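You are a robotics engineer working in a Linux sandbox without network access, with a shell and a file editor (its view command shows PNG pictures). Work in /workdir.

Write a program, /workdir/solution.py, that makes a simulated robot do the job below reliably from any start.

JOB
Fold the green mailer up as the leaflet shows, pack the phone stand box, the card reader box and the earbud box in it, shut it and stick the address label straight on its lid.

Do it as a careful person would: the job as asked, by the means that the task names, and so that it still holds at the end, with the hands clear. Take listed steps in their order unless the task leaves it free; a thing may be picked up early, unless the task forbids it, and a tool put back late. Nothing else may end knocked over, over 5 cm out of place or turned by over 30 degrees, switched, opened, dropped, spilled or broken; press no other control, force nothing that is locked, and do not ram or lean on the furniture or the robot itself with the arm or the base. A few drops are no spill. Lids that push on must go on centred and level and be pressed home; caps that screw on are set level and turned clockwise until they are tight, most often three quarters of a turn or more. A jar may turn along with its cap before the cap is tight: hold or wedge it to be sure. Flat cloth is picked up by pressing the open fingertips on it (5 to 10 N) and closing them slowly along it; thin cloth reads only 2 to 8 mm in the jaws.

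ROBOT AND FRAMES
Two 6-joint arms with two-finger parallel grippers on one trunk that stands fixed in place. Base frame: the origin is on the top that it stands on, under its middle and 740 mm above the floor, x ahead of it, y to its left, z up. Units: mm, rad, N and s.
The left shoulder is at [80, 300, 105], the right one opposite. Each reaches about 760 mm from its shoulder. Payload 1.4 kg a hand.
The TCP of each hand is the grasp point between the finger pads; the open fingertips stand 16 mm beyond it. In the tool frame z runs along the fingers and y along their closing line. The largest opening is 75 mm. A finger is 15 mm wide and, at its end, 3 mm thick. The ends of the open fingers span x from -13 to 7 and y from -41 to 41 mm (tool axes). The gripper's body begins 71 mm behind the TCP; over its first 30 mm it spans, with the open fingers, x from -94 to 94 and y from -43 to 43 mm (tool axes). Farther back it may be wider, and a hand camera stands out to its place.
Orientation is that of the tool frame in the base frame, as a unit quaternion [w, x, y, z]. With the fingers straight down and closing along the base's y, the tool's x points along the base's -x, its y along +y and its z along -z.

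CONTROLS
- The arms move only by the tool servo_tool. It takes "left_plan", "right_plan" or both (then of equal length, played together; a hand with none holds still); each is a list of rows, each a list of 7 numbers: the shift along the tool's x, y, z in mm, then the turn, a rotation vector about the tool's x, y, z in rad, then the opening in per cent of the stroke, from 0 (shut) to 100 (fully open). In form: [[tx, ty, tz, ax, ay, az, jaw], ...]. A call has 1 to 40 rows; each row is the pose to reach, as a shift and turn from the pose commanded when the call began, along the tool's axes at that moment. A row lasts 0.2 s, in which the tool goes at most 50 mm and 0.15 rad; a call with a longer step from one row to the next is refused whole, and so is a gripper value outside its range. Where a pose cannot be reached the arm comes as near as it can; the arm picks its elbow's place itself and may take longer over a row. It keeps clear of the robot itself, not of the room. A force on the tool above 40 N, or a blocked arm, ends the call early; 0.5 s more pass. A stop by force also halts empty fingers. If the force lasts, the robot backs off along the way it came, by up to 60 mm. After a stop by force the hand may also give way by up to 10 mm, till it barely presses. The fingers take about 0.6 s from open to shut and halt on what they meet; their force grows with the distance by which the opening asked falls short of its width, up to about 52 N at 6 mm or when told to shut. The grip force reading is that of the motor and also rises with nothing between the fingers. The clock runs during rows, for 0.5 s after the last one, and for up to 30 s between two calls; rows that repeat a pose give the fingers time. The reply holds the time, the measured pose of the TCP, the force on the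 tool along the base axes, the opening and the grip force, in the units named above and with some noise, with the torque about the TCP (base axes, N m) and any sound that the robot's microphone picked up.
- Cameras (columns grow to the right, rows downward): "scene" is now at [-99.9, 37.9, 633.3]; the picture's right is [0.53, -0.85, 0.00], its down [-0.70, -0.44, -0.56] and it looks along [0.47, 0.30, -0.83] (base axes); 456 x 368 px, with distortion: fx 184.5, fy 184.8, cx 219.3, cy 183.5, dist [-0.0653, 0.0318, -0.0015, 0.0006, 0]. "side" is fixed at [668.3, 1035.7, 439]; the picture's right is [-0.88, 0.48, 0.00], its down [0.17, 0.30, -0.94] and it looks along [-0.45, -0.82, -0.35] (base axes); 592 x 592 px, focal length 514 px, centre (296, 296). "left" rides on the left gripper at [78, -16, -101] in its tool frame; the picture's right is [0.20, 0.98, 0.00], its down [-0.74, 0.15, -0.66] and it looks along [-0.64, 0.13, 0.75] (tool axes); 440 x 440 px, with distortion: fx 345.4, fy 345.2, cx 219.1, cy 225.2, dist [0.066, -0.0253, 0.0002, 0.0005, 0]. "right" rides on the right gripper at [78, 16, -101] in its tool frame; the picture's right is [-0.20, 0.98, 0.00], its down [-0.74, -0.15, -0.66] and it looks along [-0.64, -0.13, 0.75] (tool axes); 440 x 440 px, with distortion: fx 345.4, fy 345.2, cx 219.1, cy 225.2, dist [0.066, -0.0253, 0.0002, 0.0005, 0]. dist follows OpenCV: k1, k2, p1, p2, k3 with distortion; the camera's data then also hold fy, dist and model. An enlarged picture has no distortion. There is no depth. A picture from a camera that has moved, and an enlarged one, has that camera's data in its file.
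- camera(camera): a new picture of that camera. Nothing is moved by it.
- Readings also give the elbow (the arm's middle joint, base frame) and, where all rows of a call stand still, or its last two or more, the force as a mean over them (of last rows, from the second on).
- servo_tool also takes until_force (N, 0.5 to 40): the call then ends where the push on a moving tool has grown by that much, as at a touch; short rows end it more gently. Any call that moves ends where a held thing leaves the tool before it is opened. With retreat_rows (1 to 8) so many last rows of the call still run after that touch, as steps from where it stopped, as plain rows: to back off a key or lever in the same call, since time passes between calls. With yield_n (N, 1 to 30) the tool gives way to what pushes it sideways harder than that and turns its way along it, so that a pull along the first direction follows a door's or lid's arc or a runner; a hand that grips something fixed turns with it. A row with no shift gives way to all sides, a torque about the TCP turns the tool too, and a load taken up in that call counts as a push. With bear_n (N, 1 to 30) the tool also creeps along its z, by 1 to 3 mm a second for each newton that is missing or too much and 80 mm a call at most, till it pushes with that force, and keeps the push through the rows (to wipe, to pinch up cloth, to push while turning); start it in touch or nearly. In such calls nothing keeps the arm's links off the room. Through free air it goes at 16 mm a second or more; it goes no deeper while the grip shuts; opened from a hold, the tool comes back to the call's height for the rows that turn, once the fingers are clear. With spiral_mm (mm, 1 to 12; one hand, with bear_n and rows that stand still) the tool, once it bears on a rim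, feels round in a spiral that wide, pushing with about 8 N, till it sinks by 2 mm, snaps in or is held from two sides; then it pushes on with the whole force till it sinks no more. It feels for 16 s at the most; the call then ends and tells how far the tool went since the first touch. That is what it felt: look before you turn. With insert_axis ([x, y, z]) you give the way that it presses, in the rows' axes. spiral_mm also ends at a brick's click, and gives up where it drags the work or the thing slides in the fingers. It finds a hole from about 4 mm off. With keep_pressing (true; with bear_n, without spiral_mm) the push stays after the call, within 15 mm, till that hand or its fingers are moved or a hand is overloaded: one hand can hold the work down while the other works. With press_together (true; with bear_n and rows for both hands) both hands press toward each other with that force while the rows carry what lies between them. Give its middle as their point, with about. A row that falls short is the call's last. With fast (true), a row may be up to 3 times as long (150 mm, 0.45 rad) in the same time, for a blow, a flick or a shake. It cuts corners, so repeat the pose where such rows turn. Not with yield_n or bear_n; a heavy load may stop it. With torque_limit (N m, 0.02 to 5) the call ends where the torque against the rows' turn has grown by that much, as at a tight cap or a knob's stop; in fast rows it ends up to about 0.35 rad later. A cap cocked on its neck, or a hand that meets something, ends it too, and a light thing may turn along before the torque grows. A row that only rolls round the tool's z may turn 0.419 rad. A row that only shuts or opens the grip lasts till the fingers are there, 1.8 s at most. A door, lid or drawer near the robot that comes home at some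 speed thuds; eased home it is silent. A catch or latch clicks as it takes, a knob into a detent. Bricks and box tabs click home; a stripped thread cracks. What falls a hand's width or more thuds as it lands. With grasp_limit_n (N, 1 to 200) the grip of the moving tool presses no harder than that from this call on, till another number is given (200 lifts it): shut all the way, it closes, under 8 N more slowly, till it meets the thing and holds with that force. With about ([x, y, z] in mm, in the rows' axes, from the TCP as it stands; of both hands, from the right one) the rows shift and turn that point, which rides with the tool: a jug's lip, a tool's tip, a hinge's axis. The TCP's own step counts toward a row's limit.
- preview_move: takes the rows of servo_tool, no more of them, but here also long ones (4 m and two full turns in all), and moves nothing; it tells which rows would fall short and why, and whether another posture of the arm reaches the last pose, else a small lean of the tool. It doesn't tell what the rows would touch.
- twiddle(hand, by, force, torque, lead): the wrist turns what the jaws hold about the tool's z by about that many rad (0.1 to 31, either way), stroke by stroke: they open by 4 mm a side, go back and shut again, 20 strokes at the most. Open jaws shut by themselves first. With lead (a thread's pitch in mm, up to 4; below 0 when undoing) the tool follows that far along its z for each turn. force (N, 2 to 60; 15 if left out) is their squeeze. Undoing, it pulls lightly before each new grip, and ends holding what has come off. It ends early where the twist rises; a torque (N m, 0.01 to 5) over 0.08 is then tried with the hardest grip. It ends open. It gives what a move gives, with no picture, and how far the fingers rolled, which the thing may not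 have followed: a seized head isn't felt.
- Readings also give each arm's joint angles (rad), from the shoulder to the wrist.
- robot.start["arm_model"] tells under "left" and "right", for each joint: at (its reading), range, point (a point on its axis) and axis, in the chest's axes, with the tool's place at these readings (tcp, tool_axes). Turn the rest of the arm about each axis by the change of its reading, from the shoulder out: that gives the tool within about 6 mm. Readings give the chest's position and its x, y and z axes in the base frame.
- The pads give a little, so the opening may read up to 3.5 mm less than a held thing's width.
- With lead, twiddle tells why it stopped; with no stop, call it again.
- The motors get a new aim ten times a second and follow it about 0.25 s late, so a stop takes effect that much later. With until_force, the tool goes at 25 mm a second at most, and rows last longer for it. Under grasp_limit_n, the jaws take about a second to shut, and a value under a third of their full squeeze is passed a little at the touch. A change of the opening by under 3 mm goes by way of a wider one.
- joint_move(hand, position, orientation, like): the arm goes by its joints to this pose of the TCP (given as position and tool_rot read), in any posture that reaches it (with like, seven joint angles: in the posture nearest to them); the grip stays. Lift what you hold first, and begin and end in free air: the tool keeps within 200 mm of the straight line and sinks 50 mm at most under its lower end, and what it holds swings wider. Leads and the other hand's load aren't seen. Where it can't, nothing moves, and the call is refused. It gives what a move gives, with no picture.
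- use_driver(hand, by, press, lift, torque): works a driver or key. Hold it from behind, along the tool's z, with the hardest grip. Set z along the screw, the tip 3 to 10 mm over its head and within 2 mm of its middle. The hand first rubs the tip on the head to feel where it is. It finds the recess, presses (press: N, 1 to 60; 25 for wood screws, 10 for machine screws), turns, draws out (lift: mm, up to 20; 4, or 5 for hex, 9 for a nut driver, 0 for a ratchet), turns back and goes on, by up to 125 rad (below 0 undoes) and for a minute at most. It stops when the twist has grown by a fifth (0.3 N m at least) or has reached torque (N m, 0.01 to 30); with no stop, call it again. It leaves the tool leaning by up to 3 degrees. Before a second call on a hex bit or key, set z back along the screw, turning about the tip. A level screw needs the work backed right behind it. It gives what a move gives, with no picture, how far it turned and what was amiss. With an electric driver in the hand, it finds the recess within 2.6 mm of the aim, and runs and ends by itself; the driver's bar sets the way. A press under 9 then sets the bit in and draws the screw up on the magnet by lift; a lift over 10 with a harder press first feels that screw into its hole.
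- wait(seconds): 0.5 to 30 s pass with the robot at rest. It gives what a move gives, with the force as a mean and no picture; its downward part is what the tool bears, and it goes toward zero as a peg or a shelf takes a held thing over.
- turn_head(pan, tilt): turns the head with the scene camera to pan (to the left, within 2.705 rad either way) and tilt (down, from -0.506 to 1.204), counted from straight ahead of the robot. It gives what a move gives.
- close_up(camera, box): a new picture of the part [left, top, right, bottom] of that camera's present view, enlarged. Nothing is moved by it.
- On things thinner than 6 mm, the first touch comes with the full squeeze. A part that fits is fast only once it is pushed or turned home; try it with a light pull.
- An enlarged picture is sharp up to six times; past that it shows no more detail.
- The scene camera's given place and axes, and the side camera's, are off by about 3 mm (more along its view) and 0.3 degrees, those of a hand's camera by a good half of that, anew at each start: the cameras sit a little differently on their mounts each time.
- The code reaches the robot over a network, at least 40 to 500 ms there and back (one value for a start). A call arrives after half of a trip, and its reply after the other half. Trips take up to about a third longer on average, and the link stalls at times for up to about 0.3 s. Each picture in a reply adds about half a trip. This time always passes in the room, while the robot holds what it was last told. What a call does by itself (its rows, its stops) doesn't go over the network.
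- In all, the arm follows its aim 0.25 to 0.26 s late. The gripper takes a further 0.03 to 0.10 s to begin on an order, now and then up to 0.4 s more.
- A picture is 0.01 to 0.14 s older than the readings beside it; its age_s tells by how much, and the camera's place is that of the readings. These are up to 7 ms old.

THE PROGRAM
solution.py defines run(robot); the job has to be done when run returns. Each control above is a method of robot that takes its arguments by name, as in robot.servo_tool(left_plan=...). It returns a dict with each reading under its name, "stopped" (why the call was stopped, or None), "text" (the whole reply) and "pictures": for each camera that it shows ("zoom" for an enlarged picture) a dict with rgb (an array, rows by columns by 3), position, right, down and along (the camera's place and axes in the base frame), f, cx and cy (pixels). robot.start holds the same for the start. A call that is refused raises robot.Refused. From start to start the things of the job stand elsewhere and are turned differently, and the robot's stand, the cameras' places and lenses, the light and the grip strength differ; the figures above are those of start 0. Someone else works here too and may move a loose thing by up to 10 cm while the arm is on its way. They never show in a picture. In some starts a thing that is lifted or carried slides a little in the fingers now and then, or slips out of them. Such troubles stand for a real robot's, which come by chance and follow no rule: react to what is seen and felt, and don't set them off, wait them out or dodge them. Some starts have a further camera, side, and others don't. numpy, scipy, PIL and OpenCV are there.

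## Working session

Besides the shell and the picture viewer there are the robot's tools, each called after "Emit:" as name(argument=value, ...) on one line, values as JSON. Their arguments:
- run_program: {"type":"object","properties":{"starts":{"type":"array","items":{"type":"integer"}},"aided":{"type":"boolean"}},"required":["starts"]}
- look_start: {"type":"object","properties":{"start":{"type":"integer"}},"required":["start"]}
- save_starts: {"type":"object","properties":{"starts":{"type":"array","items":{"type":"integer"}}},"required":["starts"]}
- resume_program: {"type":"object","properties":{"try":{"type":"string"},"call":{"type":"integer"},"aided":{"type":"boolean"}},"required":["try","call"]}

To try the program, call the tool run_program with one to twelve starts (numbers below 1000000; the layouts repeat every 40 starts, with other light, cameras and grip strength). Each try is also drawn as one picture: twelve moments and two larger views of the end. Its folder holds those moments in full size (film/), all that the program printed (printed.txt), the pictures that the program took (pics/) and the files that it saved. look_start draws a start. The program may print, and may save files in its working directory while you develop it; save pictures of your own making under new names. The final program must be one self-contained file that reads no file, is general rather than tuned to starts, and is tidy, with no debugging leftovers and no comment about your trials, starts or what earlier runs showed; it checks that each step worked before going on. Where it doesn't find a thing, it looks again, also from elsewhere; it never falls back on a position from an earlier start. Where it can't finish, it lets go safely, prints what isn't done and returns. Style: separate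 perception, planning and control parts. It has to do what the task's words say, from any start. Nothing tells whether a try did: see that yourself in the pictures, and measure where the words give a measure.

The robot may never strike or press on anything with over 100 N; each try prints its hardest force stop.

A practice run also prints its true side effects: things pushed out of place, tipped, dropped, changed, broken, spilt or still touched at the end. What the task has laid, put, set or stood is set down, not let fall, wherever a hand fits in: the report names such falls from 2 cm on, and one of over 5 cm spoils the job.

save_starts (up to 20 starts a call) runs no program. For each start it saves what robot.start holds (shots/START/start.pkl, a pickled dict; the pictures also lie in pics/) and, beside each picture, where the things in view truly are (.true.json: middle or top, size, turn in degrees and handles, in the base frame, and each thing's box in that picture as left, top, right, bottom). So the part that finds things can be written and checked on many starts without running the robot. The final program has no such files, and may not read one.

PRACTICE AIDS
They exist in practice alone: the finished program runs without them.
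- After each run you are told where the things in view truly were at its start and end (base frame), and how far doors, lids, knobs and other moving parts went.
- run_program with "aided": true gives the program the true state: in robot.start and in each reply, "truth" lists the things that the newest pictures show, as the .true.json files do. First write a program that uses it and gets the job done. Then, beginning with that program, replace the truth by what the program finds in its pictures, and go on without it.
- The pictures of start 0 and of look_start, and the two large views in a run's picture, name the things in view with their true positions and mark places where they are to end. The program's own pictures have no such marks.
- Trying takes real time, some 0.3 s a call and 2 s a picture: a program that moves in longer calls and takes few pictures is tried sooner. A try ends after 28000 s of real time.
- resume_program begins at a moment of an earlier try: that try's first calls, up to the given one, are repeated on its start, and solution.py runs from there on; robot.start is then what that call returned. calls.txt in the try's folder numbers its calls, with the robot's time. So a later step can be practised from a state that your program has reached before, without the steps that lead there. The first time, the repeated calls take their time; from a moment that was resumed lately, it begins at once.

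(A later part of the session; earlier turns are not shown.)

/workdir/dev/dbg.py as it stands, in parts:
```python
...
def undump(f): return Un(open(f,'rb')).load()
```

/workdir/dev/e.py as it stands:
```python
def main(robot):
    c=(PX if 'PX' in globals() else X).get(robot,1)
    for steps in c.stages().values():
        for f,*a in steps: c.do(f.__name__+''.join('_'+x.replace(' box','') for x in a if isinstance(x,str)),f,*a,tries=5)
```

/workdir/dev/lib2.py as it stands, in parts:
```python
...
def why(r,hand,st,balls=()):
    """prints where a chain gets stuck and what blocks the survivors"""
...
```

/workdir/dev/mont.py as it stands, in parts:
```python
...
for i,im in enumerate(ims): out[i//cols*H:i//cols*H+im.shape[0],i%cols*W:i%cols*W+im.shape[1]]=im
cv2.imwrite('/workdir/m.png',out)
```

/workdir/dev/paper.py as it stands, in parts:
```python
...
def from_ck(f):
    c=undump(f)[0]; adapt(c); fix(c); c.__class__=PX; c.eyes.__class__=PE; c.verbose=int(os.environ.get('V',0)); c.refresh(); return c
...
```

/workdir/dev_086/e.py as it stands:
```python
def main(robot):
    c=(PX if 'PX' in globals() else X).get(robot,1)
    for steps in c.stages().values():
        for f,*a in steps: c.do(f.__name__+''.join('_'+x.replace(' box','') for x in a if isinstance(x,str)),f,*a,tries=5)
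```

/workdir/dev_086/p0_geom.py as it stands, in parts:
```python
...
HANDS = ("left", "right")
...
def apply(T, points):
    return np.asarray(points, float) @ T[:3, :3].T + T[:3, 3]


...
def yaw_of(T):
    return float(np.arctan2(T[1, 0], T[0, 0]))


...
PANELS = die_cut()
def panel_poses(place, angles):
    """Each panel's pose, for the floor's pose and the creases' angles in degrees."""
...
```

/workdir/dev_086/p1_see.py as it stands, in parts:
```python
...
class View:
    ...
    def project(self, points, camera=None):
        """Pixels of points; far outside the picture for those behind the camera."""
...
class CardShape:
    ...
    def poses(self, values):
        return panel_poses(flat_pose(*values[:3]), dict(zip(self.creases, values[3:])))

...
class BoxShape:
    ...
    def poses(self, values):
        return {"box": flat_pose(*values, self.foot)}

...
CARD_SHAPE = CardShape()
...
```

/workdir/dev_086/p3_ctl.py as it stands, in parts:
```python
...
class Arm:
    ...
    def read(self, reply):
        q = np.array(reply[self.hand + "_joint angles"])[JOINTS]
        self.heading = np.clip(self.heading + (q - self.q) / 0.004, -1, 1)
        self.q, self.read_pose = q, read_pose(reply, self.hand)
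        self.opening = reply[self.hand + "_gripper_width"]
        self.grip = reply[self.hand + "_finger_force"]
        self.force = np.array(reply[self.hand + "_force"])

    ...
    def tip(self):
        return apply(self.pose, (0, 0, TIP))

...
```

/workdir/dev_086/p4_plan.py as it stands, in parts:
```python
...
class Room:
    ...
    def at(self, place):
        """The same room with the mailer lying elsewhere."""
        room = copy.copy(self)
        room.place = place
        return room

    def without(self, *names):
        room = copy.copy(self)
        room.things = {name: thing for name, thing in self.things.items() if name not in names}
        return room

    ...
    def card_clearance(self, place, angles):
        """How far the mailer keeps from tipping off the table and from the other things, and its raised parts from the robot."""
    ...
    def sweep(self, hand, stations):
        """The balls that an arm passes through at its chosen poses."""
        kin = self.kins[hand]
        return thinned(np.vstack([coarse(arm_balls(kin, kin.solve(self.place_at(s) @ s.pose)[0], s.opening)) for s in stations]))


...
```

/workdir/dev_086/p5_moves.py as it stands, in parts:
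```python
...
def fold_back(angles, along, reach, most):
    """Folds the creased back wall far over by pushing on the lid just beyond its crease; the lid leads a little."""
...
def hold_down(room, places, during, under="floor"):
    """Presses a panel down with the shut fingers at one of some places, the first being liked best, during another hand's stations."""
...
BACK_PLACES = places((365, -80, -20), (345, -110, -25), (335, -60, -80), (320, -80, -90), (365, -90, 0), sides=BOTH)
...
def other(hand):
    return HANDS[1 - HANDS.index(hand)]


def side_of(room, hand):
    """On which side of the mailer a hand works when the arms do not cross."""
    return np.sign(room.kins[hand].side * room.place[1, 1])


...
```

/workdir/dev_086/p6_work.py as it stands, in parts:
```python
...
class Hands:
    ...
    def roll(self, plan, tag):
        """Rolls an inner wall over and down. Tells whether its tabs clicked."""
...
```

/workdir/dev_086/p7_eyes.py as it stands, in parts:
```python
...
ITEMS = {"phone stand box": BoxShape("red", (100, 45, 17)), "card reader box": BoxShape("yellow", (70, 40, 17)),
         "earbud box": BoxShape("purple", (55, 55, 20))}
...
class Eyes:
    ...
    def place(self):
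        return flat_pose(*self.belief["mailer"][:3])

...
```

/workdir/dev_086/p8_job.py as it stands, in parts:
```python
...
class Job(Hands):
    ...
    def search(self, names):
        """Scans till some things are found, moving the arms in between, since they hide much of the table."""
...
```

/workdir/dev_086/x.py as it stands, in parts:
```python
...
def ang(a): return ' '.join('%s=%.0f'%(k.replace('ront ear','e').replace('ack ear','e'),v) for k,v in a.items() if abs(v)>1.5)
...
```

```bash
cd /workdir/dev; cat > t84.py <<'E'
from paper import *
for s in (40,67,71):
    c=from_ck(glob.glob(f'/workdir/runs/086_start{s}/ck_lift_back*')[0]); r=c.room; A=c.angles
    print(s,ang(A),np.round(r.place[:2,3]))
    for P in [r.place]+BACK_PLACES[:1]:
        rr=r.at(P); print(' clear',rr.without(*ITEMS).card_clearance(P,A))
        for h in HANDS:
            side=side_of(rr,h)
            for along,reach in ((78,115),(78,146)):
                st=fold_back(A,-side*along,reach,151); why(rr,h,st)
                if st[0].pose is not None: why(rr,other(h),hold_down(rr, [(x, -side * y) for y in (120, 140, 160) for x in (10, 30, -15)], st),[rr.sweep(h,st)])
        if s!=40: break
E
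python3 t84.py; cd ../runs;  sed -n '/DONE lift_back/,$p' 086_start42/log.txt | head -30 | cut -c1-420
```

```text
40 front=90 back=40 fe+=-23 inner+=23 fe-=-25 inner-=29 [351.  24.]
 clear 25.0
  stuck left 1 / 13 near n 11 reach 11 [('(33,64,-162)', 'lid', -3.4), ('(-33,64,108)', 'lid', -13.9)]
  stuck left 1 / 13 near n 27 reach 27 [('(33,64,-144)', 'lid', -3.1), ('(33,64,180)', 'lid', -3.1)]
  stuck right 1 / 13 near n 7 reach 6 [('(16,25,72)', 'back wall', -7.8), ('(90,38,-72)', 'lid', -15.2)]
  stuck right 2 / 13 None n 1020 reach 307 [('(14,12,90)', 'lid', -1.7), ('(0,64,-162)', 'lid', -2.8)]
 clear 25.0
  stuck left 1 / 13 near n 16 reach 16 [('(33,64,-162)', 'lid', -3.4), ('(14,12,-90)', 'back wall', -4.0)]
  stuck left 2 / 13 None n 1020 reach 441 [('(33,64,-162)', 'lid', -1.8), ('(33,64,-144)', 'wing-', -2.3)]
  stuck right 1 / 13 near n 8 reach 8 [('(14,12,90)', 'back wall', -4.0), ('(16,25,72)', 'back wall', -7.8)]
  stuck right 2 / 13 None n 1020 reach 364 [('(14,12,90)', 'lid', -1.7), ('(0,64,-162)', 'lid', -2.8)]
67 front=90 back=40 fe+=-24 inner+=25 fe-=-24 inner-=31 [345.  25.]
 clear 25.0
  stuck left 1 / 13 near n 14 reach 14 [('(33,64,-162)', 'lid', -2.9), ('(33,64,-144)', 'wing-', -5.0)]
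  stuck left 1 / 13 near n 29 reach 29 [('(33,64,180)', 'lid', -2.6), ('(33,64,-144)', 'lid', -2.7)]
  stuck right 1 / 13 near n 7 reach 6 [('(16,25,72)', 'back wall', -8.4), ('(90,38,-72)', 'lid', -14.9)]
  stuck right 2 / 13 None n 1020 reach 304 [('(0,64,-162)', 'lid', -2.9), ('(101,12,-144)', 'back wall', -4.4)]
71 front=91 back=40 fe+=-25 inner+=26 fe-=-25 inner-=22 [358.  20.]
 clear 25.0
  stuck left 1 / 13 near n 11 reach 11 [('(33,64,-162)', 'wing-', -3.6), ('(-33,64,108)', 'lid', -13.9)]
  stuck left 1 / 13 near n 28 reach 28 [('(33,64,-144)', 'lid', -3.1), ('(33,64,180)', 'lid', -3.2)]
  stuck right 1 / 13 near n 7 reach 6 [('(16,25,72)', 'back wall', -7.8), ('(90,38,-72)', 'lid', -15.2)]
  stuck right 1 / 13 near n 12 reach 11 [('(33,64,-162)', 'tuck', -5.8), ('(33,64,-144)', 'tuck', -7.1)]
DONE lift_back call 254 t=509 cpu=18 [349.  20.] -21 front=87 back=43 fe+=-25 inner+=25 fe-=-27 inner-=23
   see29 right True 100/128 err [ 0 -1] 0.5 t0 0.4s
  astride [60 -3 27] e [-2 -3 -1] f0 l0.0 w29.8 g0 [ 4  8 -1] M[-1  1] y-1 t0 
  grip [61  2 27] e [ 0  2 -1] f0 l0.0 w2.1 g60 [-2 -4  0] M[-1  1] y-1 t0 front=89
  slide [111 -86  28] e [ 49 -86   0] f0 l0.0 w2.1 g60 [2 3 0] M[ 49 -86] y0 t0 front=89
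   see30 right True 112/127 err [ 2 -1] -0.1 t0 0.1s
   see31 scene True 349/407 err [ 1 -1] -0.2 t0 0.1s
   see32 right True 94/114 err [ 0 -1] -0.2 t0 0.2s
  astride [ 62 -48  30] e [0 2 2] f0 l0.0 w30.1 g0 [-3 -2  0] M[-1  1] y0 t0 
  grip [ 62 -48  29] e [1 2 1] f0 l0.0 w2.1 g60 [3 3 5] M[-1  2] y0 t0 
  slide [ 17 133  28] e [-45 183   0] f0 l0.0 w2.1 g60 [-4 -7  0] M[-58 159] y20 t0 
   see33 right True 91/118 err [1 3] -0.2 t0 0.1s
   see34 scene True 349/408 err [ 0 -1] -0.3 t0 0.1s
PLAN right 1.2 b14 d12 -> b16 d25 hold [ 11. 140.]b-67 d51
stand_back: right hand out of reach, approached as far as the arm can: row 30 (row 30: the arm would meet the robot's body; short by 6.0 mm and 0.052 rad)
  at call 275
   see35 scene True 346/403 err [-1 -1] -0.3 t0 0.5s
   see36 scene True 360/414 err [-1 -1] -0.3 t0 0.5s
PLAN right 1.4 b14 d12 -> b16 d25 hold [ 11. 140.]b-67 d51
stand_back: right hand out of reach, approached as far as the arm can: row 6 (row 6: the arm would meet the robot's body; short by 12.0 mm and 0.035 rad)
  at call 290
   see37 scene True 343/399 err [-1 -1] -0.3 t0 1.3s
   see38 scene False 343/399 err [11  2] -1.3 t45 1.4s
   see39 left False 62/82 err [11  2] -1.3 t45 1.6s
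   see40 scene False 62/82 err [11  2] -1.3 t45 1.2s
  astride [61  0 31] e [0 0 3] f0 l0.0 w30.1 g0 [-1 -1  2] M[-20  -2] y2 t42 
  grip [63 -2 29] e [ 1 -2  1] f0 l0.0 w0.1 g46 [1 0 2] M[-20  -2] y2 t42 
stand_back: the front wall was not gripped
  at call 306
   see41 scene False 62/82 err [26  2] -2.3 t42 1.4s
```

```bash
cd /workdir/runs; sed -n '/DONE lift_back/,/DONE stand_back/p' 086_start41/log.txt | grep -v 'see\|astride\|grip' | cut -c1-150 | tail -32; for s in 63 44 66 40; do echo == $s; sed -n '/DONE stand_front/,/DONE lift_back/p' 086_start$s/log.txt | tac | sed '/PLAN/q' | tac | cut -c1-170; done
```

```text
   earbud box believed [ 374. -207.   44.] true (array([ 376., -205.,   10.]), 134.0, 0)
  feel 0.7
   [ 108 -312   19] e [8 1 2] f0 l0.0 w0.0 g38 [ 7 -1 12] M[0 1] y0 t0 
   phone stand box believed [ 340. -310.   45.] true (array([ 342., -309.,    9.]), 45.0, 0)
  feel 0.9
   [ 141 -285   19] e [-10  -6   2] f0 l0.0 w0.0 g37 [-7 -6  5] M[0 2] y0 t0 
   phone stand box believed [ 379. -296.   44.] true (array([ 382., -295.,    9.]), 45.0, 0)
  feel 0.3
   [ 123 -323   19] e [4 5 2] f0 l0.0 w0.0 g38 [ 4  6 13] M[0 2] y0 t0 
   phone stand box believed [ 349. -322.   44.] true (array([ 351., -322.,    9.]), 44.0, 0)
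  feel 1.1
   [ 143 -281   19] e [-7 -5  2] f0 l0.0 w0.0 g38 [-4 -5  5] M[0 2] y0 t0 
   phone stand box believed [ 382. -295.   44.] true (array([ 386., -293.,    9.]), 44.0, 0)
  slide [112 -85  29] e [ 51 -85   1] f0 l0.0 w2.1 g52 [3 7 4] M[ 51 -83] y-0 t0 fe-=-18
PLAN right 1.3 b14 d12 -> b18 d38 hold [ 11. 140.]b-67 d51
  feel -1.1
  down [ 10 139   3] e [-1 -1 -3] f0 l0.0 w0.0 g40 [ 4  1 13] M[1 2] y0 t0 back=42
  near [-133   44   48] e [ 0 -1  0] f0 l0.0 w0.2 g40 [ 2 -1  3] M[1 2] y0 t0 
   [-130   44   51] e [-2 -1 -3] f0 l3.2 w0.2 g40 [-4  3 -3] M[1 2] y0 t0 
   [-118   45   65] e [-2  0 -1] f2 l2.1 w0.2 g40 [-4  1 -3] M[1 2] y0 t0 back=49
   [-102   44   76] e [ 0 -1  0] f3 l0.0 w0.2 g40 [-4  3 -4] M[1 2] y0 t0 back=62
   [-86  46  84] e [0 1 2] f3 l-0.5 w0.2 g41 [-2  1 -4] M[1 2] y0 t0 back=75
   [-70  44  87] e [-1 -1  1] f3 l0.9 w0.2 g40 [-4  4  0] M[1 2] y0 t0 back=86
   [-52  43  85] e [ 0 -2 -1] f3 l-0.3 w0.2 g40 [-5  5 -1] M[1 2] y0 t0 back=98
   [-35  43  82] e [ 0 -2  0] f3 l-0.5 w0.2 g40 [-1  1 -2] M[1 2] y0 t0 back=110
   [-22  44  75] e [-1 -1 -1] f3 l0.2 w0.2 g40 [-2  1  3] M[1 2] y0 t0 back=121
   [-9 44 66] e [-2 -1 -1] f3 l0.4 w0.2 g40 [-3  0  4] M[1 2] y0 t0 back=132
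   [ 1 44 57] e [-4 -1  2] f3 l3.6 w0.2 g40 [-8 -1  8] M[2 3] y0 t0 back=139 lid=8 be+=-4
   [ 9 44 50] e [-1 -1  5] f7 l4.6 w0.2 g40 [-9 -1 12] M[7 2] y2 t0 back=143 lid=12 be+=-11
   [11 44 47] e [ 1 -1  2] f12 l1.3 w0.2 g40 [-7  2 10] M[8 2] y2 t0 back=145 lid=11 be+=-18
   [12 44 46] e [ 2 -1  0] f14 l1.3 w0.2 g40 [-4  0  9] M[8 2] y2 t0 back=148 lid=6 be+=-28
DONE stand_back call 553 t=913 cpu=34 [363. -81.] -19 front=89 back=90 fe+=-25 inner+=24 fe-=-17 inner-=12
== 63
PLAN right 0.7 b90 d66 -> b90 d66 hold [-88. 149.]b-23 d51
   see19 right True 108/123 err [-1 -1] 0.1 t0 0.1s
  astride [56 -4 29] e [-6 -4  1] f0 l0.0 w30.0 g0 [0 0 2] M[0 2] y-0 t0 
  grip [58  0 28] e [-3  0  0] f0 l0.0 w2.2 g54 [2 1 3] M[-4  2] y-0 t0 
  feel 1.3
  down [-94 150   2] e [-37   0 -26] f0 l0.0 w0.0 g37 [5 0 9] M[-3  2] y-0 t0 front=90
  up [-86  -2 133] e [-153   -2  105] f0 l0.0 w2.1 g54 [1 0 2] M[-62   1] y-0 t85 front=84 back=84 be+=-4 outer-=2
  up [-88  -1 133] e [-155   -1  106] f0 l0.0 w2.1 g54 [0 2 2] M[-62   1] y-0 t85 front=83 back=85 be+=-2 outer-=2
  down [  8  -3 109] e [-58  -3  82] f0 l0.0 w2.1 g54 [-1 -5 -3] M[-24   2] y-0 t43 front=82 back=43
  down [62  1 28] e [0 1 0] f0 l0.0 w2.1 g53 [-4 -6 -1] M[1 4] y-0 t0 front=91 back=10
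   see20 right False 108/123 err [-13  -2] -0.9 t24 1.7s front=89~3(82) back=46~10(24)
   see21 scene False 108/123 err [-13  -2] -0.9 t24 2.8s front=89~3(82) back=46~10(24)
MISS {'back': '46>24'}
DONE lift_back call 246 t=471 cpu=20 [346.  29.] -22 front=89 back=46 fe+=-22 inner+=27 fe-=-24 inner-=22
== 44
PLAN left 0.7 b-90 d54 -> b-90 d54 hold [-82. -79.]b23 d51
   see23 left True 66/99 err [-1  0] -0.1 t0 0.5s
  astride [60 77 27] e [-2  2 -1] f0 l0.0 w30.2 g0 [-1  1  2] M[1 0] y0 t0 
  grip [62 75 28] e [0 0 0] f0 l0.0 w2.1 g56 [ 6 -1  4] M[1 0] y0 t1 fe+=-9
  feel 0.2
  down [-82 -80   4] e [-25  -1 -18] f0 l0.0 w0.1 g41 [4 2 8] M[6 0] y0 t0 front=91
  up [-86  76 129] e [-153    1  101] f0 l0.0 w2.1 g56 [ 3 -5  4] M[-57   2] y2 t86 front=82 back=86 top+=-4
  up [-87  75 129] e [-154    0  101] f0 l0.0 w2.1 g56 [ 1 -3  2] M[-57   2] y2 t87 front=82 back=87 top+=-4
  down [ 12  76 111] e [-55   1  84] f0 l0.0 w2.1 g56 [-5  5 -1] M[-14   2] y2 t42 front=83 back=41 fe+=-9
  down [68 72 32] e [ 6 -3  4] f0 l0.0 w2.1 g56 [-7  4  0] M[ 7 -5] y0 t1 front=90 back=11 fe+=-9 inner+=19
   see24 left False 66/99 err [-10   5] 1.9 t22 1.5s front=88~3(82) back=46~10(23) inner+=25~4(19)
   see25 scene False 66/99 err [-10   5] 1.9 t22 2.0s front=88~3(82) back=46~10(23) inner+=25~4(19)
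MISS {'back': '46>23'}
DONE lift_back call 185 t=352 cpu=22 [ 375. -115.] -0 front=88 back=46 fe+=-12 be+=2 inner+=25 fe-=-14 inner-=18
== 66
PLAN right 0.9 b90 d54 -> b90 d54 hold [-88. 151.]b-22 d51
   see52 right True 68/92 err [ 5 -2] 0.1 t0 0.5s
  astride [ 58 -78  23] e [-4 -3 -5] f0 l0.0 w30.2 g0 [9 6 0] M[-5  2] y-0 t0 inner-=27
  grip [ 61 -75  25] e [ 0  0 -3] f0 l0.0 w2.3 g58 [9 6 1] M[-3  3] y-0 t0 fe-=-9 inner-=27
  feel 1.0
  down [-87 152   6] e [-30   1 -22] f0 l0.0 w0.0 g44 [ 5 -5 11] M[0 3] y-0 t0 front=90 inner+=20 fe-=-9 inner-=27
  up [-84 -78 132] e [-151   -3  104] f0 l0.0 w2.3 g58 [3 4 3] M[-65  -2] y-3 t83 front=85 be+=-11 inner+=20 fe-=-10
  up [-85 -78 132] e [-152   -3  104] f0 l0.0 w2.3 g58 [2 2 1] M[-65  -2] y-3 t84 front=84 be+=-8 inner+=20 fe-=-10
  down [ 10 -75 114] e [-56   0  86] f0 l0.0 w2.3 g58 [-5 -6 -1] M[-22   1] y-1 t45 front=80 inner+=20 fe-=-10 inner-=27
  down [ 67 -72  31] e [6 3 3] f0 l0.0 w2.3 g58 [-7 -5 -1] M[4 6] y-0 t3 front=89 back=12 fe-=-10 inner-=27
   see53 right False 68/92 err [-8 -6] -1.9 t22 3.8s front=88~3(81) back=46~10(24)
   see54 scene False 68/92 err [-8 -6] -1.9 t22 4.6s front=88~3(81) back=46~10(24)
MISS {'back': '46>24'}
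DONE lift_back call 300 t=538 cpu=54 [378. 163.] 2 front=88 back=46 fe+=-14 inner+=18 fe-=-13 inner-=30
== 40
PLAN right 0.6 b90 d78 -> b90 d78 hold [-88. 149.]b-22 d51
   see33 right True 94/104 err [ 1 -2] 0.3 t0 0.1s
  astride [ 60 -51  29] e [-2 -1  1] f0 l0.0 w29.7 g0 [-1  0  3] M[-1  1] y-0 t0 
  grip [ 61 -48  28] e [-1  2  0] f0 l0.0 w2.2 g52 [3 6 4] M[-1  2] y-0 t0 
  feel 0.3
  down [-91 150   0] e [-34   1 -28] f0 l0.0 w0.2 g39 [5 0 8] M[0 3] y-0 t0 front=90
  up [-86 -49 132] e [-153    1  104] f0 l0.0 w2.2 g52 [ 6 -3  0] M[-63   3] y-1 t87 front=82 back=86
  up [-87 -49 132] e [-154    1  104] f0 l0.0 w2.2 g52 [ 4 -1  1] M[-63   3] y-1 t87 front=82 back=86
  down [  9 -49 110] e [-58   1  82] f0 l0.0 w2.2 g52 [-1 -5 -2] M[-21   2] y-0 t44 front=80 back=44
  down [ 63 -51  28] e [ 1 -1  0] f0 l0.0 w2.2 g52 [-4 -6 -2] M[3 2] y-0 t0 front=91 back=41
   see34 right True 96/106 err [ 1 -1] -0.1 t0 0.4s
   see35 scene True 366/416 err [ 1 -2] -0.1 t0 0.2s
DONE lift_back call 292 t=534 cpu=15 [351.  24.] -19 front=90 back=40 fe+=-23 inner+=23 fe-=-25 inner-=29
```

```bash
cd /workdir/dev; cat > vv.py <<'E'
"""vv.py cols size run_start:num ... -> m.png (with believed outline if o)"""
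from lib2 import *
cols,size=int(sys.argv[1]),int(sys.argv[2]); ims=[]
for a in sys.argv[3:]:
    d,n=a.split(':'); r,s=d.split('_'); v,b0,sp,b1,ta,ok,tr=undump(f'/workdir/runs/{r}_start{s}/v%03d.pkl'%int(n.rstrip('o')))
    im=np.ascontiguousarray((255*(v.rgb[:,:,::-1]/255.)**0.7).astype(np.uint8))
    if n[-1]=='o':
        for k,T in CARD_SHAPE.poses(b1).items():
            o=PANELS[k].outline; cv2.polylines(im,[v.project(apply(T,np.c_[o,np.zeros(len(o))])).astype(np.int32)],True,(0,0,255),1)
    im=cv2.resize(im,(size,size),interpolation=cv2.INTER_AREA); cv2.putText(im,a,(3,14),0,.5,(0,255,255),1); ims.append(im)
while len(ims)%cols: ims.append(0*ims[0])
cv2.imwrite('/workdir/m.png',np.vstack([np.hstack(ims[i:i+cols]) for i in range(0,len(ims),cols)]))
E
python3 vv.py 4 400 086_63:21 086_44:25 086_66:54 086_40:35
```

```text
(no output)
```

View /workdir/m.png

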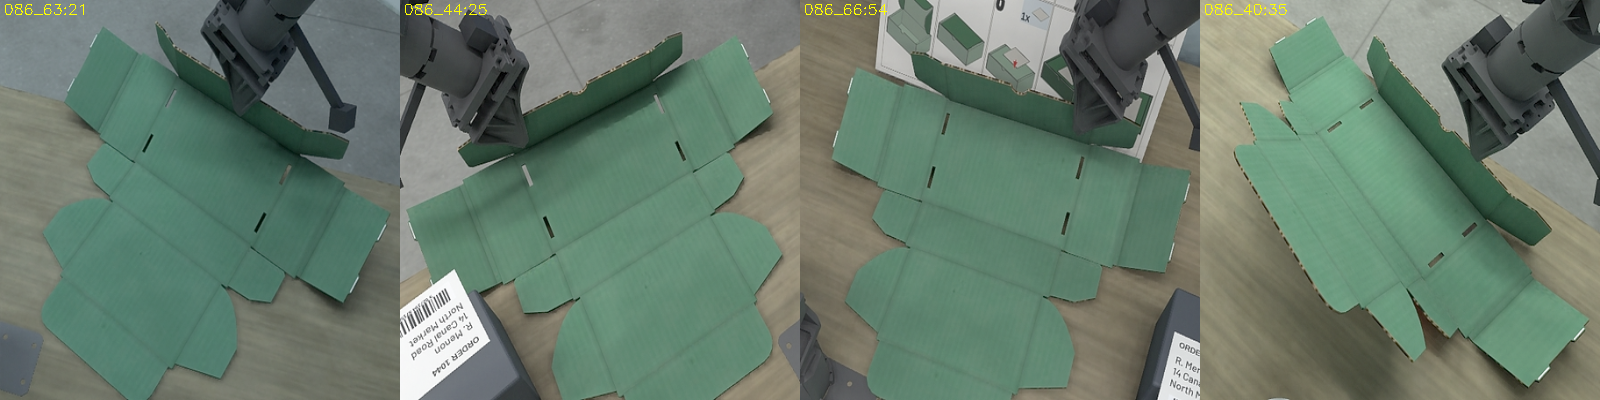

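```bash
cd /workdir/dev; cat > t84.py <<'E'
from paper import *
for s in (63,44,66,40,41,42,49,67,71,78):
    c=from_ck(glob.glob(f'/workdir/runs/086_start{s}/ck_lift_back*')[0]); r=c.room; A=c.angles
    P=panel_poses(r.place,{**A,'back':10}); pts=np.vstack([apply(P[n],np.c_[np.linspace(PANELS[n].outline,np.roll(PANELS[n].outline,1,0),8).reshape(-1,2),np.zeros(8*len(PANELS[n].outline))]) for n in ('tuck','wing+','wing-')])
    d=lambda p:'%.0f'%np.linalg.norm(pts[:,:2]-p,axis=1).min()
    print(s,np.round(r.place[:2,3]),round(np.degrees(yaw_of(r.place))),'L',d((80,300)),'R',d((80,-300)),'O',d((0,0)),'minx %.0f'%pts[:,0].min(),[(np.round(c.arms[h].tip),np.round(np.degrees(c.arms[h].q))) for h in HANDS if c.arms[h].tip[2]>100 or c.arms[h].opening<5])
E
python3 t84.py; grep -n "" ../runs/086_start63/calls.txt | sed -n '236,246p' | cut -c1-150; grep -n "" ../runs/086_start40/calls.txt | sed -n '282,292p' | cut -c1-150
```

```text
63 [346.  29.] -22 L 87 R 261 O 72 minx 38 [(array([400., 533., 454.]), array([-36., -12.,  75.,  30.,  89.,  -0.]))]
44 [ 375. -115.] 0 L 276 R 83 O 83 minx 71 [(array([ 450., -222.,  456.]), array([ 12., -12.,  75.,  36.,  92.,   1.]))]
66 [378. 163.] 2 L 60 R 318 O 110 minx 72 [(array([ 39., 698., 454.]), array([-92., -12.,  76.,  36.,  88.,   6.]))]
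40 [351.  24.] -19 L 102 R 248 O 61 minx 41 [(array([430., 143., 455.]), array([ 23., -12.,  75.,  33.,  91.,  -2.]))]
41 [345.  22.] -20 L 99 R 249 O 60 minx 36 [(array([452., 224., 452.]), array([ 11., -12.,  76.,  34.,  90.,  -2.]))]
42 [349.  20.] -21 L 101 R 248 O 62 minx 40 [(array([459., 217., 456.]), array([ 11., -12.,  74.,  34.,  89.,   7.]))]
49 [344.  19.] -19 L 105 R 242 O 54 minx 35 [(array([463., 301., 459.]), array([ -0., -12.,  74.,  34.,  90.,   2.]))]
67 [345.  25.] -20 L 99 R 248 O 58 minx 35 [(array([456., 220., 459.]), array([ 11., -12.,  74.,  34.,  89.,  -2.]))]
71 [358.  20.] -21 L 103 R 251 O 70 minx 49 [(array([475., 299., 451.]), array([ -0., -12.,  76.,  31.,  89.,  -1.]))]
78 [ 398. -272.] -62 L 350 R 154 O 192 minx 163 [(array([508.,  -2., 178.]), array([34., 22., 75., 33., 89., -0.]))]
236:236 432.2 s servo_tool
237:237 446.9 s wait
238:238 450.2 s servo_tool
239:239 451.6 s servo_tool
240:240 459.7 s servo_tool
241:241 462.8 s servo_tool
242:242 464.3 s servo_tool
243:243 465.4 s servo_tool
244:244 465.6 s camera
245:245 467.5 s close_up
246:246 471.0 s wait
282:282 501.4 s servo_tool
283:283 516.1 s wait
284:284 519.3 s servo_tool
285:285 520.5 s servo_tool
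286:286 526.1 s servo_tool
287:287 529.2 s servo_tool
288:288 530.6 s servo_tool
289:289 531.6 s servo_tool
290:290 531.8 s camera
291:291 532.4 s close_up
292:292 533.6 s wait
```

```bash
cd /workdir/runs; for s in 40 53; do echo == $s; sed -n '/DONE survey/,/DONE lift_front/p' 086_start$s/log.txt | grep -v 'see.* True\|at call' | cut -c1-120 | head -42; done
```

```text
== 40
DONE survey call 47 t=67 cpu=5 [305. 334.] -17 
PLAN left 0.4 b0 d90 -> b0 d35 
  near [93 50 13] e [-2 -1 -1] f0 l0.0 w74.8 g0 [ 5  3 -1] M[ 1 -1] y0 t0 
  feel 0.9
  down [84 51  4] e [-10   0   1] f0 l2.1 w40.4 g5 [-6 -2 13] M[2 0] y0 t0 
lift: the front panel did not stay folded
PLAN left 0.4 b0 d90 -> b0 d35 
  near [94 26 14] e [0 0 0] f0 l0.0 w74.5 g0 [-3 -2  0] M[0 0] y0 t0 
  feel 1.0
  down [99 28  3] e [5 2 0] f0 l3.7 w58.9 g8 [ 4  2 17] M[ 2 -1] y0 t0 front=3
  down [98 27  1] e [ 4  1 -2] f0 l0.5 w58.3 g7 [ 0  0 18] M[ 2 -1] y0 t0 
  down [103  28   2] e [ 9  2 -1] f0 l1.7 w49.9 g13 [ 5  2 14] M[2 0] y0 t0 
  down [68 25  5] e [-26  -1   2] f0 l49.3 w0.3 g18 [0 0 5] M[-5 -1] y0 t0 
lift: the front panel did not stay folded
PLAN left 0.4 b0 d90 -> b0 d35 
  near [94 51 14] e [0 0 0] f0 l0.0 w74.9 g0 [-3 -1 -2] M[ 0 -1] y-0 t0 
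  feel -0.1
  down [97 51  2] e [ 3  0 -1] f0 l3.3 w35.3 g4 [ 1  1 12] M[3 0] y-0 t0 
lift: the front panel did not stay folded
PLAN left 0.4 b0 d90 -> b0 d35 
  near [95 52 14] e [0 1 0] f0 l0.0 w75.1 g0 [-5 -3 -1] M[1 0] y-0 t0 
  feel -0.2
  down [92 51  3] e [-3  0  0] f0 l3.8 w71.5 g6 [ 3  2 20] M[2 0] y-0 t0 front=4
  down [94 50  0] e [-1 -1 -3] f0 l-0.3 w65.0 g8 [ 0  1 20] M[1 0] y-0 t0 
  down [97 50  2] e [ 3 -1 -1] f0 l1.9 w61.4 g14 [ 3  2 18] M[1 0] y-0 t0 front=2
  down [79 51 28] e [-15   0  25] f0 l55.1 w60.8 g12 [ 4 -1 12] M[1 0] y-0 t0 front=56
  down [87 51  3] e [-7  0  0] f0 l3.7 w64.3 g6 [ 3  2 20] M[ 2 -1] y-0 t0 front=29
  down [71 52 27] e [-23   1  24] f0 l54.9 w50.9 g8 [ 2  3 10] M[-2 -1] y1 t0 front=84
  down [77 52  3] e [-17   1   0] f0 l2.3 w42.4 g2 [ 2  3 18] M[-3  0] y1 t0 front=51
  down [57 51  7] e [-37   0   4] f0 l51.3 w8.3 g14 [-3 -3 18] M[-3 -1] y1 t0 front=130
DONE lift_front call 144 t=246 cpu=9 [297. 334.] -16 front=63
== 53
DONE survey call 47 t=78 cpu=6 [251. 444.] 148 
PLAN left 0.4 b-90 d82 -> b-10 d35 
  near [ 95 -58  15] e [ 0 -2  1] f0 l0.0 w75.1 g0 [-1  1  1] M[2 4] y1 t0 
  feel -0.4
  down [ 94 -55   5] e [0 1 1] f0 l3.8 w63.0 g4 [ 5 -2 19] M[2 4] y1 t0 front=4
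  down [ 93 -56   2] e [-2  0 -2] f0 l-0.3 w63.0 g4 [ 6  0 24] M[2 4] y1 t0 
  down [ 95 -55   3] e [ 0  1 -1] f0 l1.1 w62.7 g10 [ 6  0 19] M[2 4] y1 t0 front=2
  down [ 65 -58  11] e [-29  -3   7] f0 l50.3 w10.4 g0 [-1 -1  4] M[1 2] y-0 t0 front=9
lift: the front panel did not stay folded
PLAN left 0.4 b-90 d82 -> b-10 d35 
  near [ 94 -56  14] e [0 0 0] f0 l0.0 w75.0 g0 [1 0 1] M[2 4] y-0 t0 
  feel 0.2
  down [ 92 -54   4] e [-2  2  0] f0 l2.7 w66.6 g6 [ 2  0 15] M[2 4] y-0 t0 
  down [ 66 -59  12] e [-28  -3   8] f0 l50.0 w12.2 g0 [-1 -1  4] M[0 3] y-0 t0 
lift: the front panel did not stay folded
PLAN left 0.4 b-90 d82 -> b-10 d35 
  near [ 94 -55  14] e [0 1 0] f0 l0.0 w74.9 g0 [ 0 -5  0] M[2 4] y0 t0 
  feel 0.5
  down [ 95 -52   3] e [0 4 0] f0 l2.3 w61.3 g9 [ 1  3 10] M[2 4] y0 t0 
  STOP stopped in row 12 (left hand): the held thing left the tool; the comma
  down [ 63 -61  12] e [-31  -5   8] f0 l48.7 w12.2 g0 [2 3 3] M[1 4] y-1 t0 
lift: the front panel did not stay folded
PLAN left 0.4 b-90 d82 -> b-10 d35 
  near [ 95 -58  14] e [ 1 -2  0] f0 l0.0 w75.1 g0 [ 2  0 -4] M[2 3] y-0 t0 
  feel -0.0
  down [ 90 -53   4] e [-5  3  0] f0 l2.8 w69.9 g8 [ 3 -3 12] M[2 3] y-0 t0 
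  down [ 61 -60  15] e [-34  -4  11] f0 l48.7 w22.0 g0 [3 1 3] M[-7  2] y-2 t0 
   see17 left False 57/68 err [-4  6] 2.1 t0 1.5s front=57~8(12)
lift: the front panel did not stay folded
PLAN left 0.4 b-90 d82 -> b-10 d35 
  near [ 94 -55  14] e [ 0  1 -1] f0 l0.0 w74.8 g0 [ 0 -3 -1] M[2 3] y0 t0 
  feel 0.5
  down [ 91 -54   4] e [-4  2  0] f0 l3.1 w70.3 g8 [ 2 -3 12] M[2 3] y0 t0 
  down [ 63 -61  17] e [-31  -5  13] f0 l49.1 w25.4 g0 [-1 -2  3] M[0 3] y0 t0 
lift: the front panel did not stay folded
  TRUE front=14
  IN
Traceback (most recent call last):
  File "solution.py", line 3449, in main
    for f,*a in steps: c.do(f.__name__+''.join('_'+x.replace(' box','') for x in a if isinstance(x,str)),f,*a,tries=5)
                       ~~~~^^^^^^^^^^^^^^^^^^^^^^^^^^^^^^^^^^^^^^^^^^^^^^^^^^^^^^^^^^^^^^^^^^^^^^^^^^^^^^^^^^^^^^^^^^^
  File "solution.py", line 3378, in do
```

```bash
cd /workdir/runs; cat > ../dev/t86.py <<'E'
import re,glob,sys
for f in sorted(glob.glob('/workdir/runs/%s_*/log.txt'%sys.argv[1])):
    L=open(f).read().split('PLAN ')
    for b in L[1:]:
        D=re.findall(r'down \[.*?\] e \[ *(-?\d+) +(-?\d+) +(-?\d+)\] f0 l(\S+) w(\S+) g\d+ \[.*?(-?\d+)\] (?:M\[ *(-?\d+) +(-?\d+)\] \S+ \S+)?(.*)',b.split('DONE')[0].split('lift:')[0])
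        if not D or not re.search(r'near .* w7[45]',b[:400]): continue
        n=re.search(r'near \[ *(-?\d+) +(-?\d+)',b); fr=abs(int(n[2]))<100
        if len(sys.argv)>2 and sys.argv[2]=='f' and not fr: continue
        ok='lift:' not in b.split('DONE')[0]
        a=lambda d:(re.findall(r'(?:front|inner.)=(\d+)',d[8]) or ['-'])[0]
        k=0 if fr else 1
        print(f[-10:-8],'F' if fr else 'I',b.split()[0][0],*b.split()[2:4],'OK ' if ok else 'bad',' | '.join('e%s M%s l%.0f w%.0f F%s a%s'%(d[k],d[6+k],float(d[3]),float(d[4]),d[5],a(d)) for d in D[:4]))
E
python3 ../dev/t86.py 086
```

```text
40 F l b0 d90 bad e-10 M2 l2 w40 F13 a-
40 F l b0 d90 bad e5 M2 l4 w59 F17 a3 | e4 M2 l0 w58 F18 a- | e9 M2 l2 w50 F14 a- | e-26 M-5 l49 w0 F5 a-
40 F l b0 d90 bad e3 M3 l3 w35 F12 a-
40 F l b0 d90 OK  e-3 M2 l4 w72 F20 a4 | e-1 M1 l-0 w65 F20 a- | e3 M1 l2 w61 F18 a2 | e-15 M1 l55 w61 F12 a56
40 I r b0 d66 OK  e-1 M2 l4 w62 F19 a4 | e1 M2 l-0 w62 F22 a- | e-3 M2 l2 w58 F20 a- | e8 M2 l38 w58 F18 a39
41 F l b0 d90 bad e-1 M1 l3 w70 F16 a3 | e2 M1 l0 w63 F18 a- | e6 M1 l2 w56 F17 a2 | e-33 M-4 l49 w0 F7 a-
41 F l b0 d90 bad e3 M0 l4 w62 F12 a3 | e0 M0 l-0 w62 F12 a- | e4 M0 l1 w59 F12 a- | e-24 M-2 l51 w26 F5 a21
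41 F l b0 d90 OK  e-1 M0 l3 w58 F17 a26 | e-16 M-1 l54 w54 F10 a81 | e-11 M0 l2 w42 F18 a50 | e-29 M0 l52 w14 F13 a125
42 F l b0 d90 bad e-1 M2 l3 w68 F16 a3 | e0 M2 l-0 w64 F18 a- | e4 M2 l2 w59 F16 a2 | e-22 M0 l52 w34 F4 a22
42 F l b0 d90 OK  e0 M5 l4 w64 F15 a20 | e-18 M1 l54 w56 F10 a72 | e-12 M2 l2 w44 F18 a48 | e-31 M1 l52 w19 F13 a120
42 I l b0 d66 OK  e0 M-1 l4 w67 F15 a- | e0 M-1 l-1 w60 F17 a- | e-5 M-1 l2 w55 F16 a- | e15 M1 l56 w55 F14 a54
42 I l b0 d66 OK  e-3 M2 l3 w68 F19 a3 | e-4 M1 l-2 w68 F20 a- | e-3 M1 l1 w68 F18 a2 | e-20 M-3 l56 w57 F11 a56
44 F r b0 d90 OK  e-1 M-1 l4 w62 F18 a3 | e-2 M-1 l0 w62 F19 a- | e0 M-1 l1 w62 F18 a2 | e-15 M-1 l55 w61 F15 a56
44 I r b0 d66 OK  e2 M-2 l3 w68 F16 a3 | e1 M-2 l-1 w61 F21 a- | e-3 M-2 l2 w57 F16 a2 | e15 M-2 l56 w57 F15 a56
44 I r b0 d66 OK  e0 M2 l4 w64 F20 a3 | e-2 M2 l0 w64 F20 a- | e2 M2 l2 w60 F17 a- | e-17 M1 l56 w58 F12 a53
49 F l b0 d90 OK  e-2 M1 l3 w70 F17 a4 | e1 M0 l-0 w61 F16 a- | e4 M0 l1 w58 F16 a2 | e-12 M0 l55 w58 F15 a56
49 I l b0 d66 OK  e-4 M2 l3 w70 F18 a2 | e-4 M2 l-2 w70 F20 a- | e-3 M2 l1 w70 F16 a- | e-20 M-1 l55 w58 F11 a53
53 F l b-90 d82 bad e0 M2 l4 w63 F19 a4 | e-2 M2 l-0 w63 F24 a- | e0 M2 l1 w63 F19 a2 | e-29 M1 l50 w10 F4 a9
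53 F l b-90 d82 bad e-2 M2 l3 w67 F15 a- | e-28 M0 l50 w12 F4 a-
53 F l b-90 d82 bad e0 M2 l2 w61 F10 a- | e-31 M1 l49 w12 F3 a-
53 F l b-90 d82 bad e-5 M2 l3 w70 F12 a- | e-34 M-7 l49 w22 F3 a-
53 F l b-90 d82 bad e-4 M2 l3 w70 F12 a- | e-31 M0 l49 w25 F3 a-
63 F l b0 d90 OK  e-2 M2 l3 w68 F17 a3 | e-1 M2 l-0 w62 F18 a- | e2 M2 l2 w58 F17 a2 | e-14 M2 l56 w58 F18 a56
63 I l b0 d66 OK  e-2 M-4 l4 w72 F18 a- | e-1 M-4 l-0 w65 F19 a- | e-6 M-4 l2 w61 F18 a2 | e15 M1 l56 w58 F14 a53
63 I l b0 d74 OK  e-2 M2 l3 w67 F14 a3 | e-3 M2 l-1 w62 F15 a- | e0 M2 l1 w62 F13 a3 | e-17 M2 l55 w57 F11 a55
66 F l b0 d90 OK  e-1 M0 l3 w66 F18 a3 | e1 M0 l-0 w60 F19 a- | e4 M0 l2 w53 F14 a2 | e-14 M0 l55 w53 F18 a56
66 I l b0 d66 OK  e-1 M-4 l4 w61 F18 a4 | e0 M-4 l0 w61 F20 a- | e-3 M-4 l1 w58 F19 a2 | e16 M-4 l55 w58 F15 a55
66 I l b0 d66 OK  e-1 M-1 l4 w67 F16 a3 | e1 M-1 l-0 w62 F19 a- | e3 M-1 l2 w56 F15 a2 | e-16 M-1 l55 w56 F15 a54
67 F l b0 d90 OK  e-3 M-1 l3 w69 F17 a4 | e-3 M-2 l-1 w61 F20 a- | e0 M-2 l2 w61 F16 a2 | e-17 M-2 l54 w61 F13 a56
67 I r b0 d66 bad e-2 M0 l4 w68 F18 a2 | e-2 M0 l0 w64 F21 a- | e-7 M0 l2 w57 F17 a2 | e5 M0 l39 w57 F18 a39
67 I l b0 d66 OK  e-2 M1 l3 w70 F18 a- | e-6 M1 l-2 w70 F19 a- | e-3 M1 l2 w70 F17 a- | e-20 M-3 l55 w54 F9 a56
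70 F l b0 d90 OK  e-2 M0 l3 w70 F20 a4 | e0 M-1 l-0 w65 F20 a- | e2 M-1 l2 w63 F17 a2 | e-15 M-3 l55 w60 F13 a55
71 F l b0 d90 bad e-3 M1 l0 w70 F4 a-
71 F l b0 d90 bad e0 M3 l3 w66 F14 a4 | e-1 M3 l-1 w66 F15 a- | e1 M3 l1 w66 F16 a2 | e-28 M1 l49 w7 F2 a7
71 F l b0 d90 OK  e1 M3 l3 w62 F14 a11 | e-1 M3 l-1 w62 F14 a- | e2 M3 l1 w62 F15 a- | e-14 M2 l55 w60 F16 a63
71 I l b0 d66 OK  e-3 M0 l4 w58 F13 a- | e0 M0 l1 w58 F15 a- | e-4 M0 l2 w55 F14 a- | e13 M0 l56 w54 F15 a54
71 I l b0 d74 OK  e-3 M3 l3 w70 F14 a- | e-4 M3 l-2 w70 F16 a- | e-3 M3 l1 w69 F15 a- | e-19 M-1 l55 w56 F10 a55
78 F r b0 d90 bad e-1 M1 l3 w70 F16 a3 | e-1 M0 l-1 w63 F21 a- | e2 M0 l1 w61 F20 a- | e-13 M0 l55 w60 F15 a55
78 F r b0 d90 OK  e-3 M0 l3 w54 F12 a32 | e-19 M0 l55 w52 F16 a86 | e-15 M0 l2 w36 F17 a58 | e-33 M0 l51 w6 F18 a132
78 I r b0 d66 OK  e1 M-1 l4 w67 F19 a2 | e2 M-1 l-0 w65 F19 a- | e-2 M-1 l2 w60 F17 a3 | e16 M-1 l56 w57 F10 a54
78 I r b0 d74 bad e-3 M2 l3 w70 F12 a5 | e-6 M4 l-2 w70 F11 a5 | e1 M6 l2 w59 F7 a12 | e-36 M-4 l51 w0 F5 a-
78 I r b0 d66 bad e6 M8 l4 w0 F3 a-
```

```bash
cd /workdir/dev; ls ../runs/086_start53/ | tr '\n' ' '; grep 'see' ../runs/086_start53/log.txt | cut -c1-70 | head -8;  python3 vv.py 3 500 086_53:3 086_53:4 086_53:2; python3 - <<'E'
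import cv2,numpy as np,glob
a=cv2.imread('/workdir/m.png'); f=sorted(glob.glob('/workdir/runs/086_start53/film/*')); print(f[-3:]); b=cv2.imread(f[5]); print(b.shape)
b=cv2.resize(b,(int(b.shape[1]*500/b.shape[0]),500)); cv2.imwrite('/workdir/m.png',np.hstack([a[:,:500],a[:,1000:],b]))
E
```

```text
bad_113.pkl bad_139.pkl bad_162.pkl bad_67.pkl bad_88.pkl calls.txt ck_survey_77.8.pkl film film.png log.txt pics printed.txt s01_failed.png s02_headfailed.png solution.py v001.pkl v002.pkl v003.pkl v004.pkl v005.pkl v006.pkl v007.pkl v008.pkl v009.pkl v010.pkl v011.pkl v012.pkl v013.pkl v014.pkl v015.pkl v016.pkl v017.pkl v018.pkl v019.pkl v020.pkl v021.pkl v022.pkl v023.pkl v024.pkl    see1 left True 63/83 err [4 2] -0.7 t0 0.1s
   see2 left True 70/79 err [5 5] -0.6 t0 0.1s
   see3 scene True 214/223 err [4 2] 0.0 t0 0.1s
   see4 scene True 242/250 err [4 2] 0.1 t0 0.1s
   see5 scene True 282/317 err [4 2] 0.1 t0 0.1s
   see6 left True 61/73 err [4 2] 0.0 t0 0.1s
   see7 left True 72/79 err [4 3] -0.4 t0 0.5s
   see8 scene True 212/221 err [4 2] -0.4 t0 0.1s
['/workdir/runs/086_start53/film/09_185s.png', '/workdir/runs/086_start53/film/10_219s.png', '/workdir/runs/086_start53/film/11_248s.png']
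(400, 640, 3)
```

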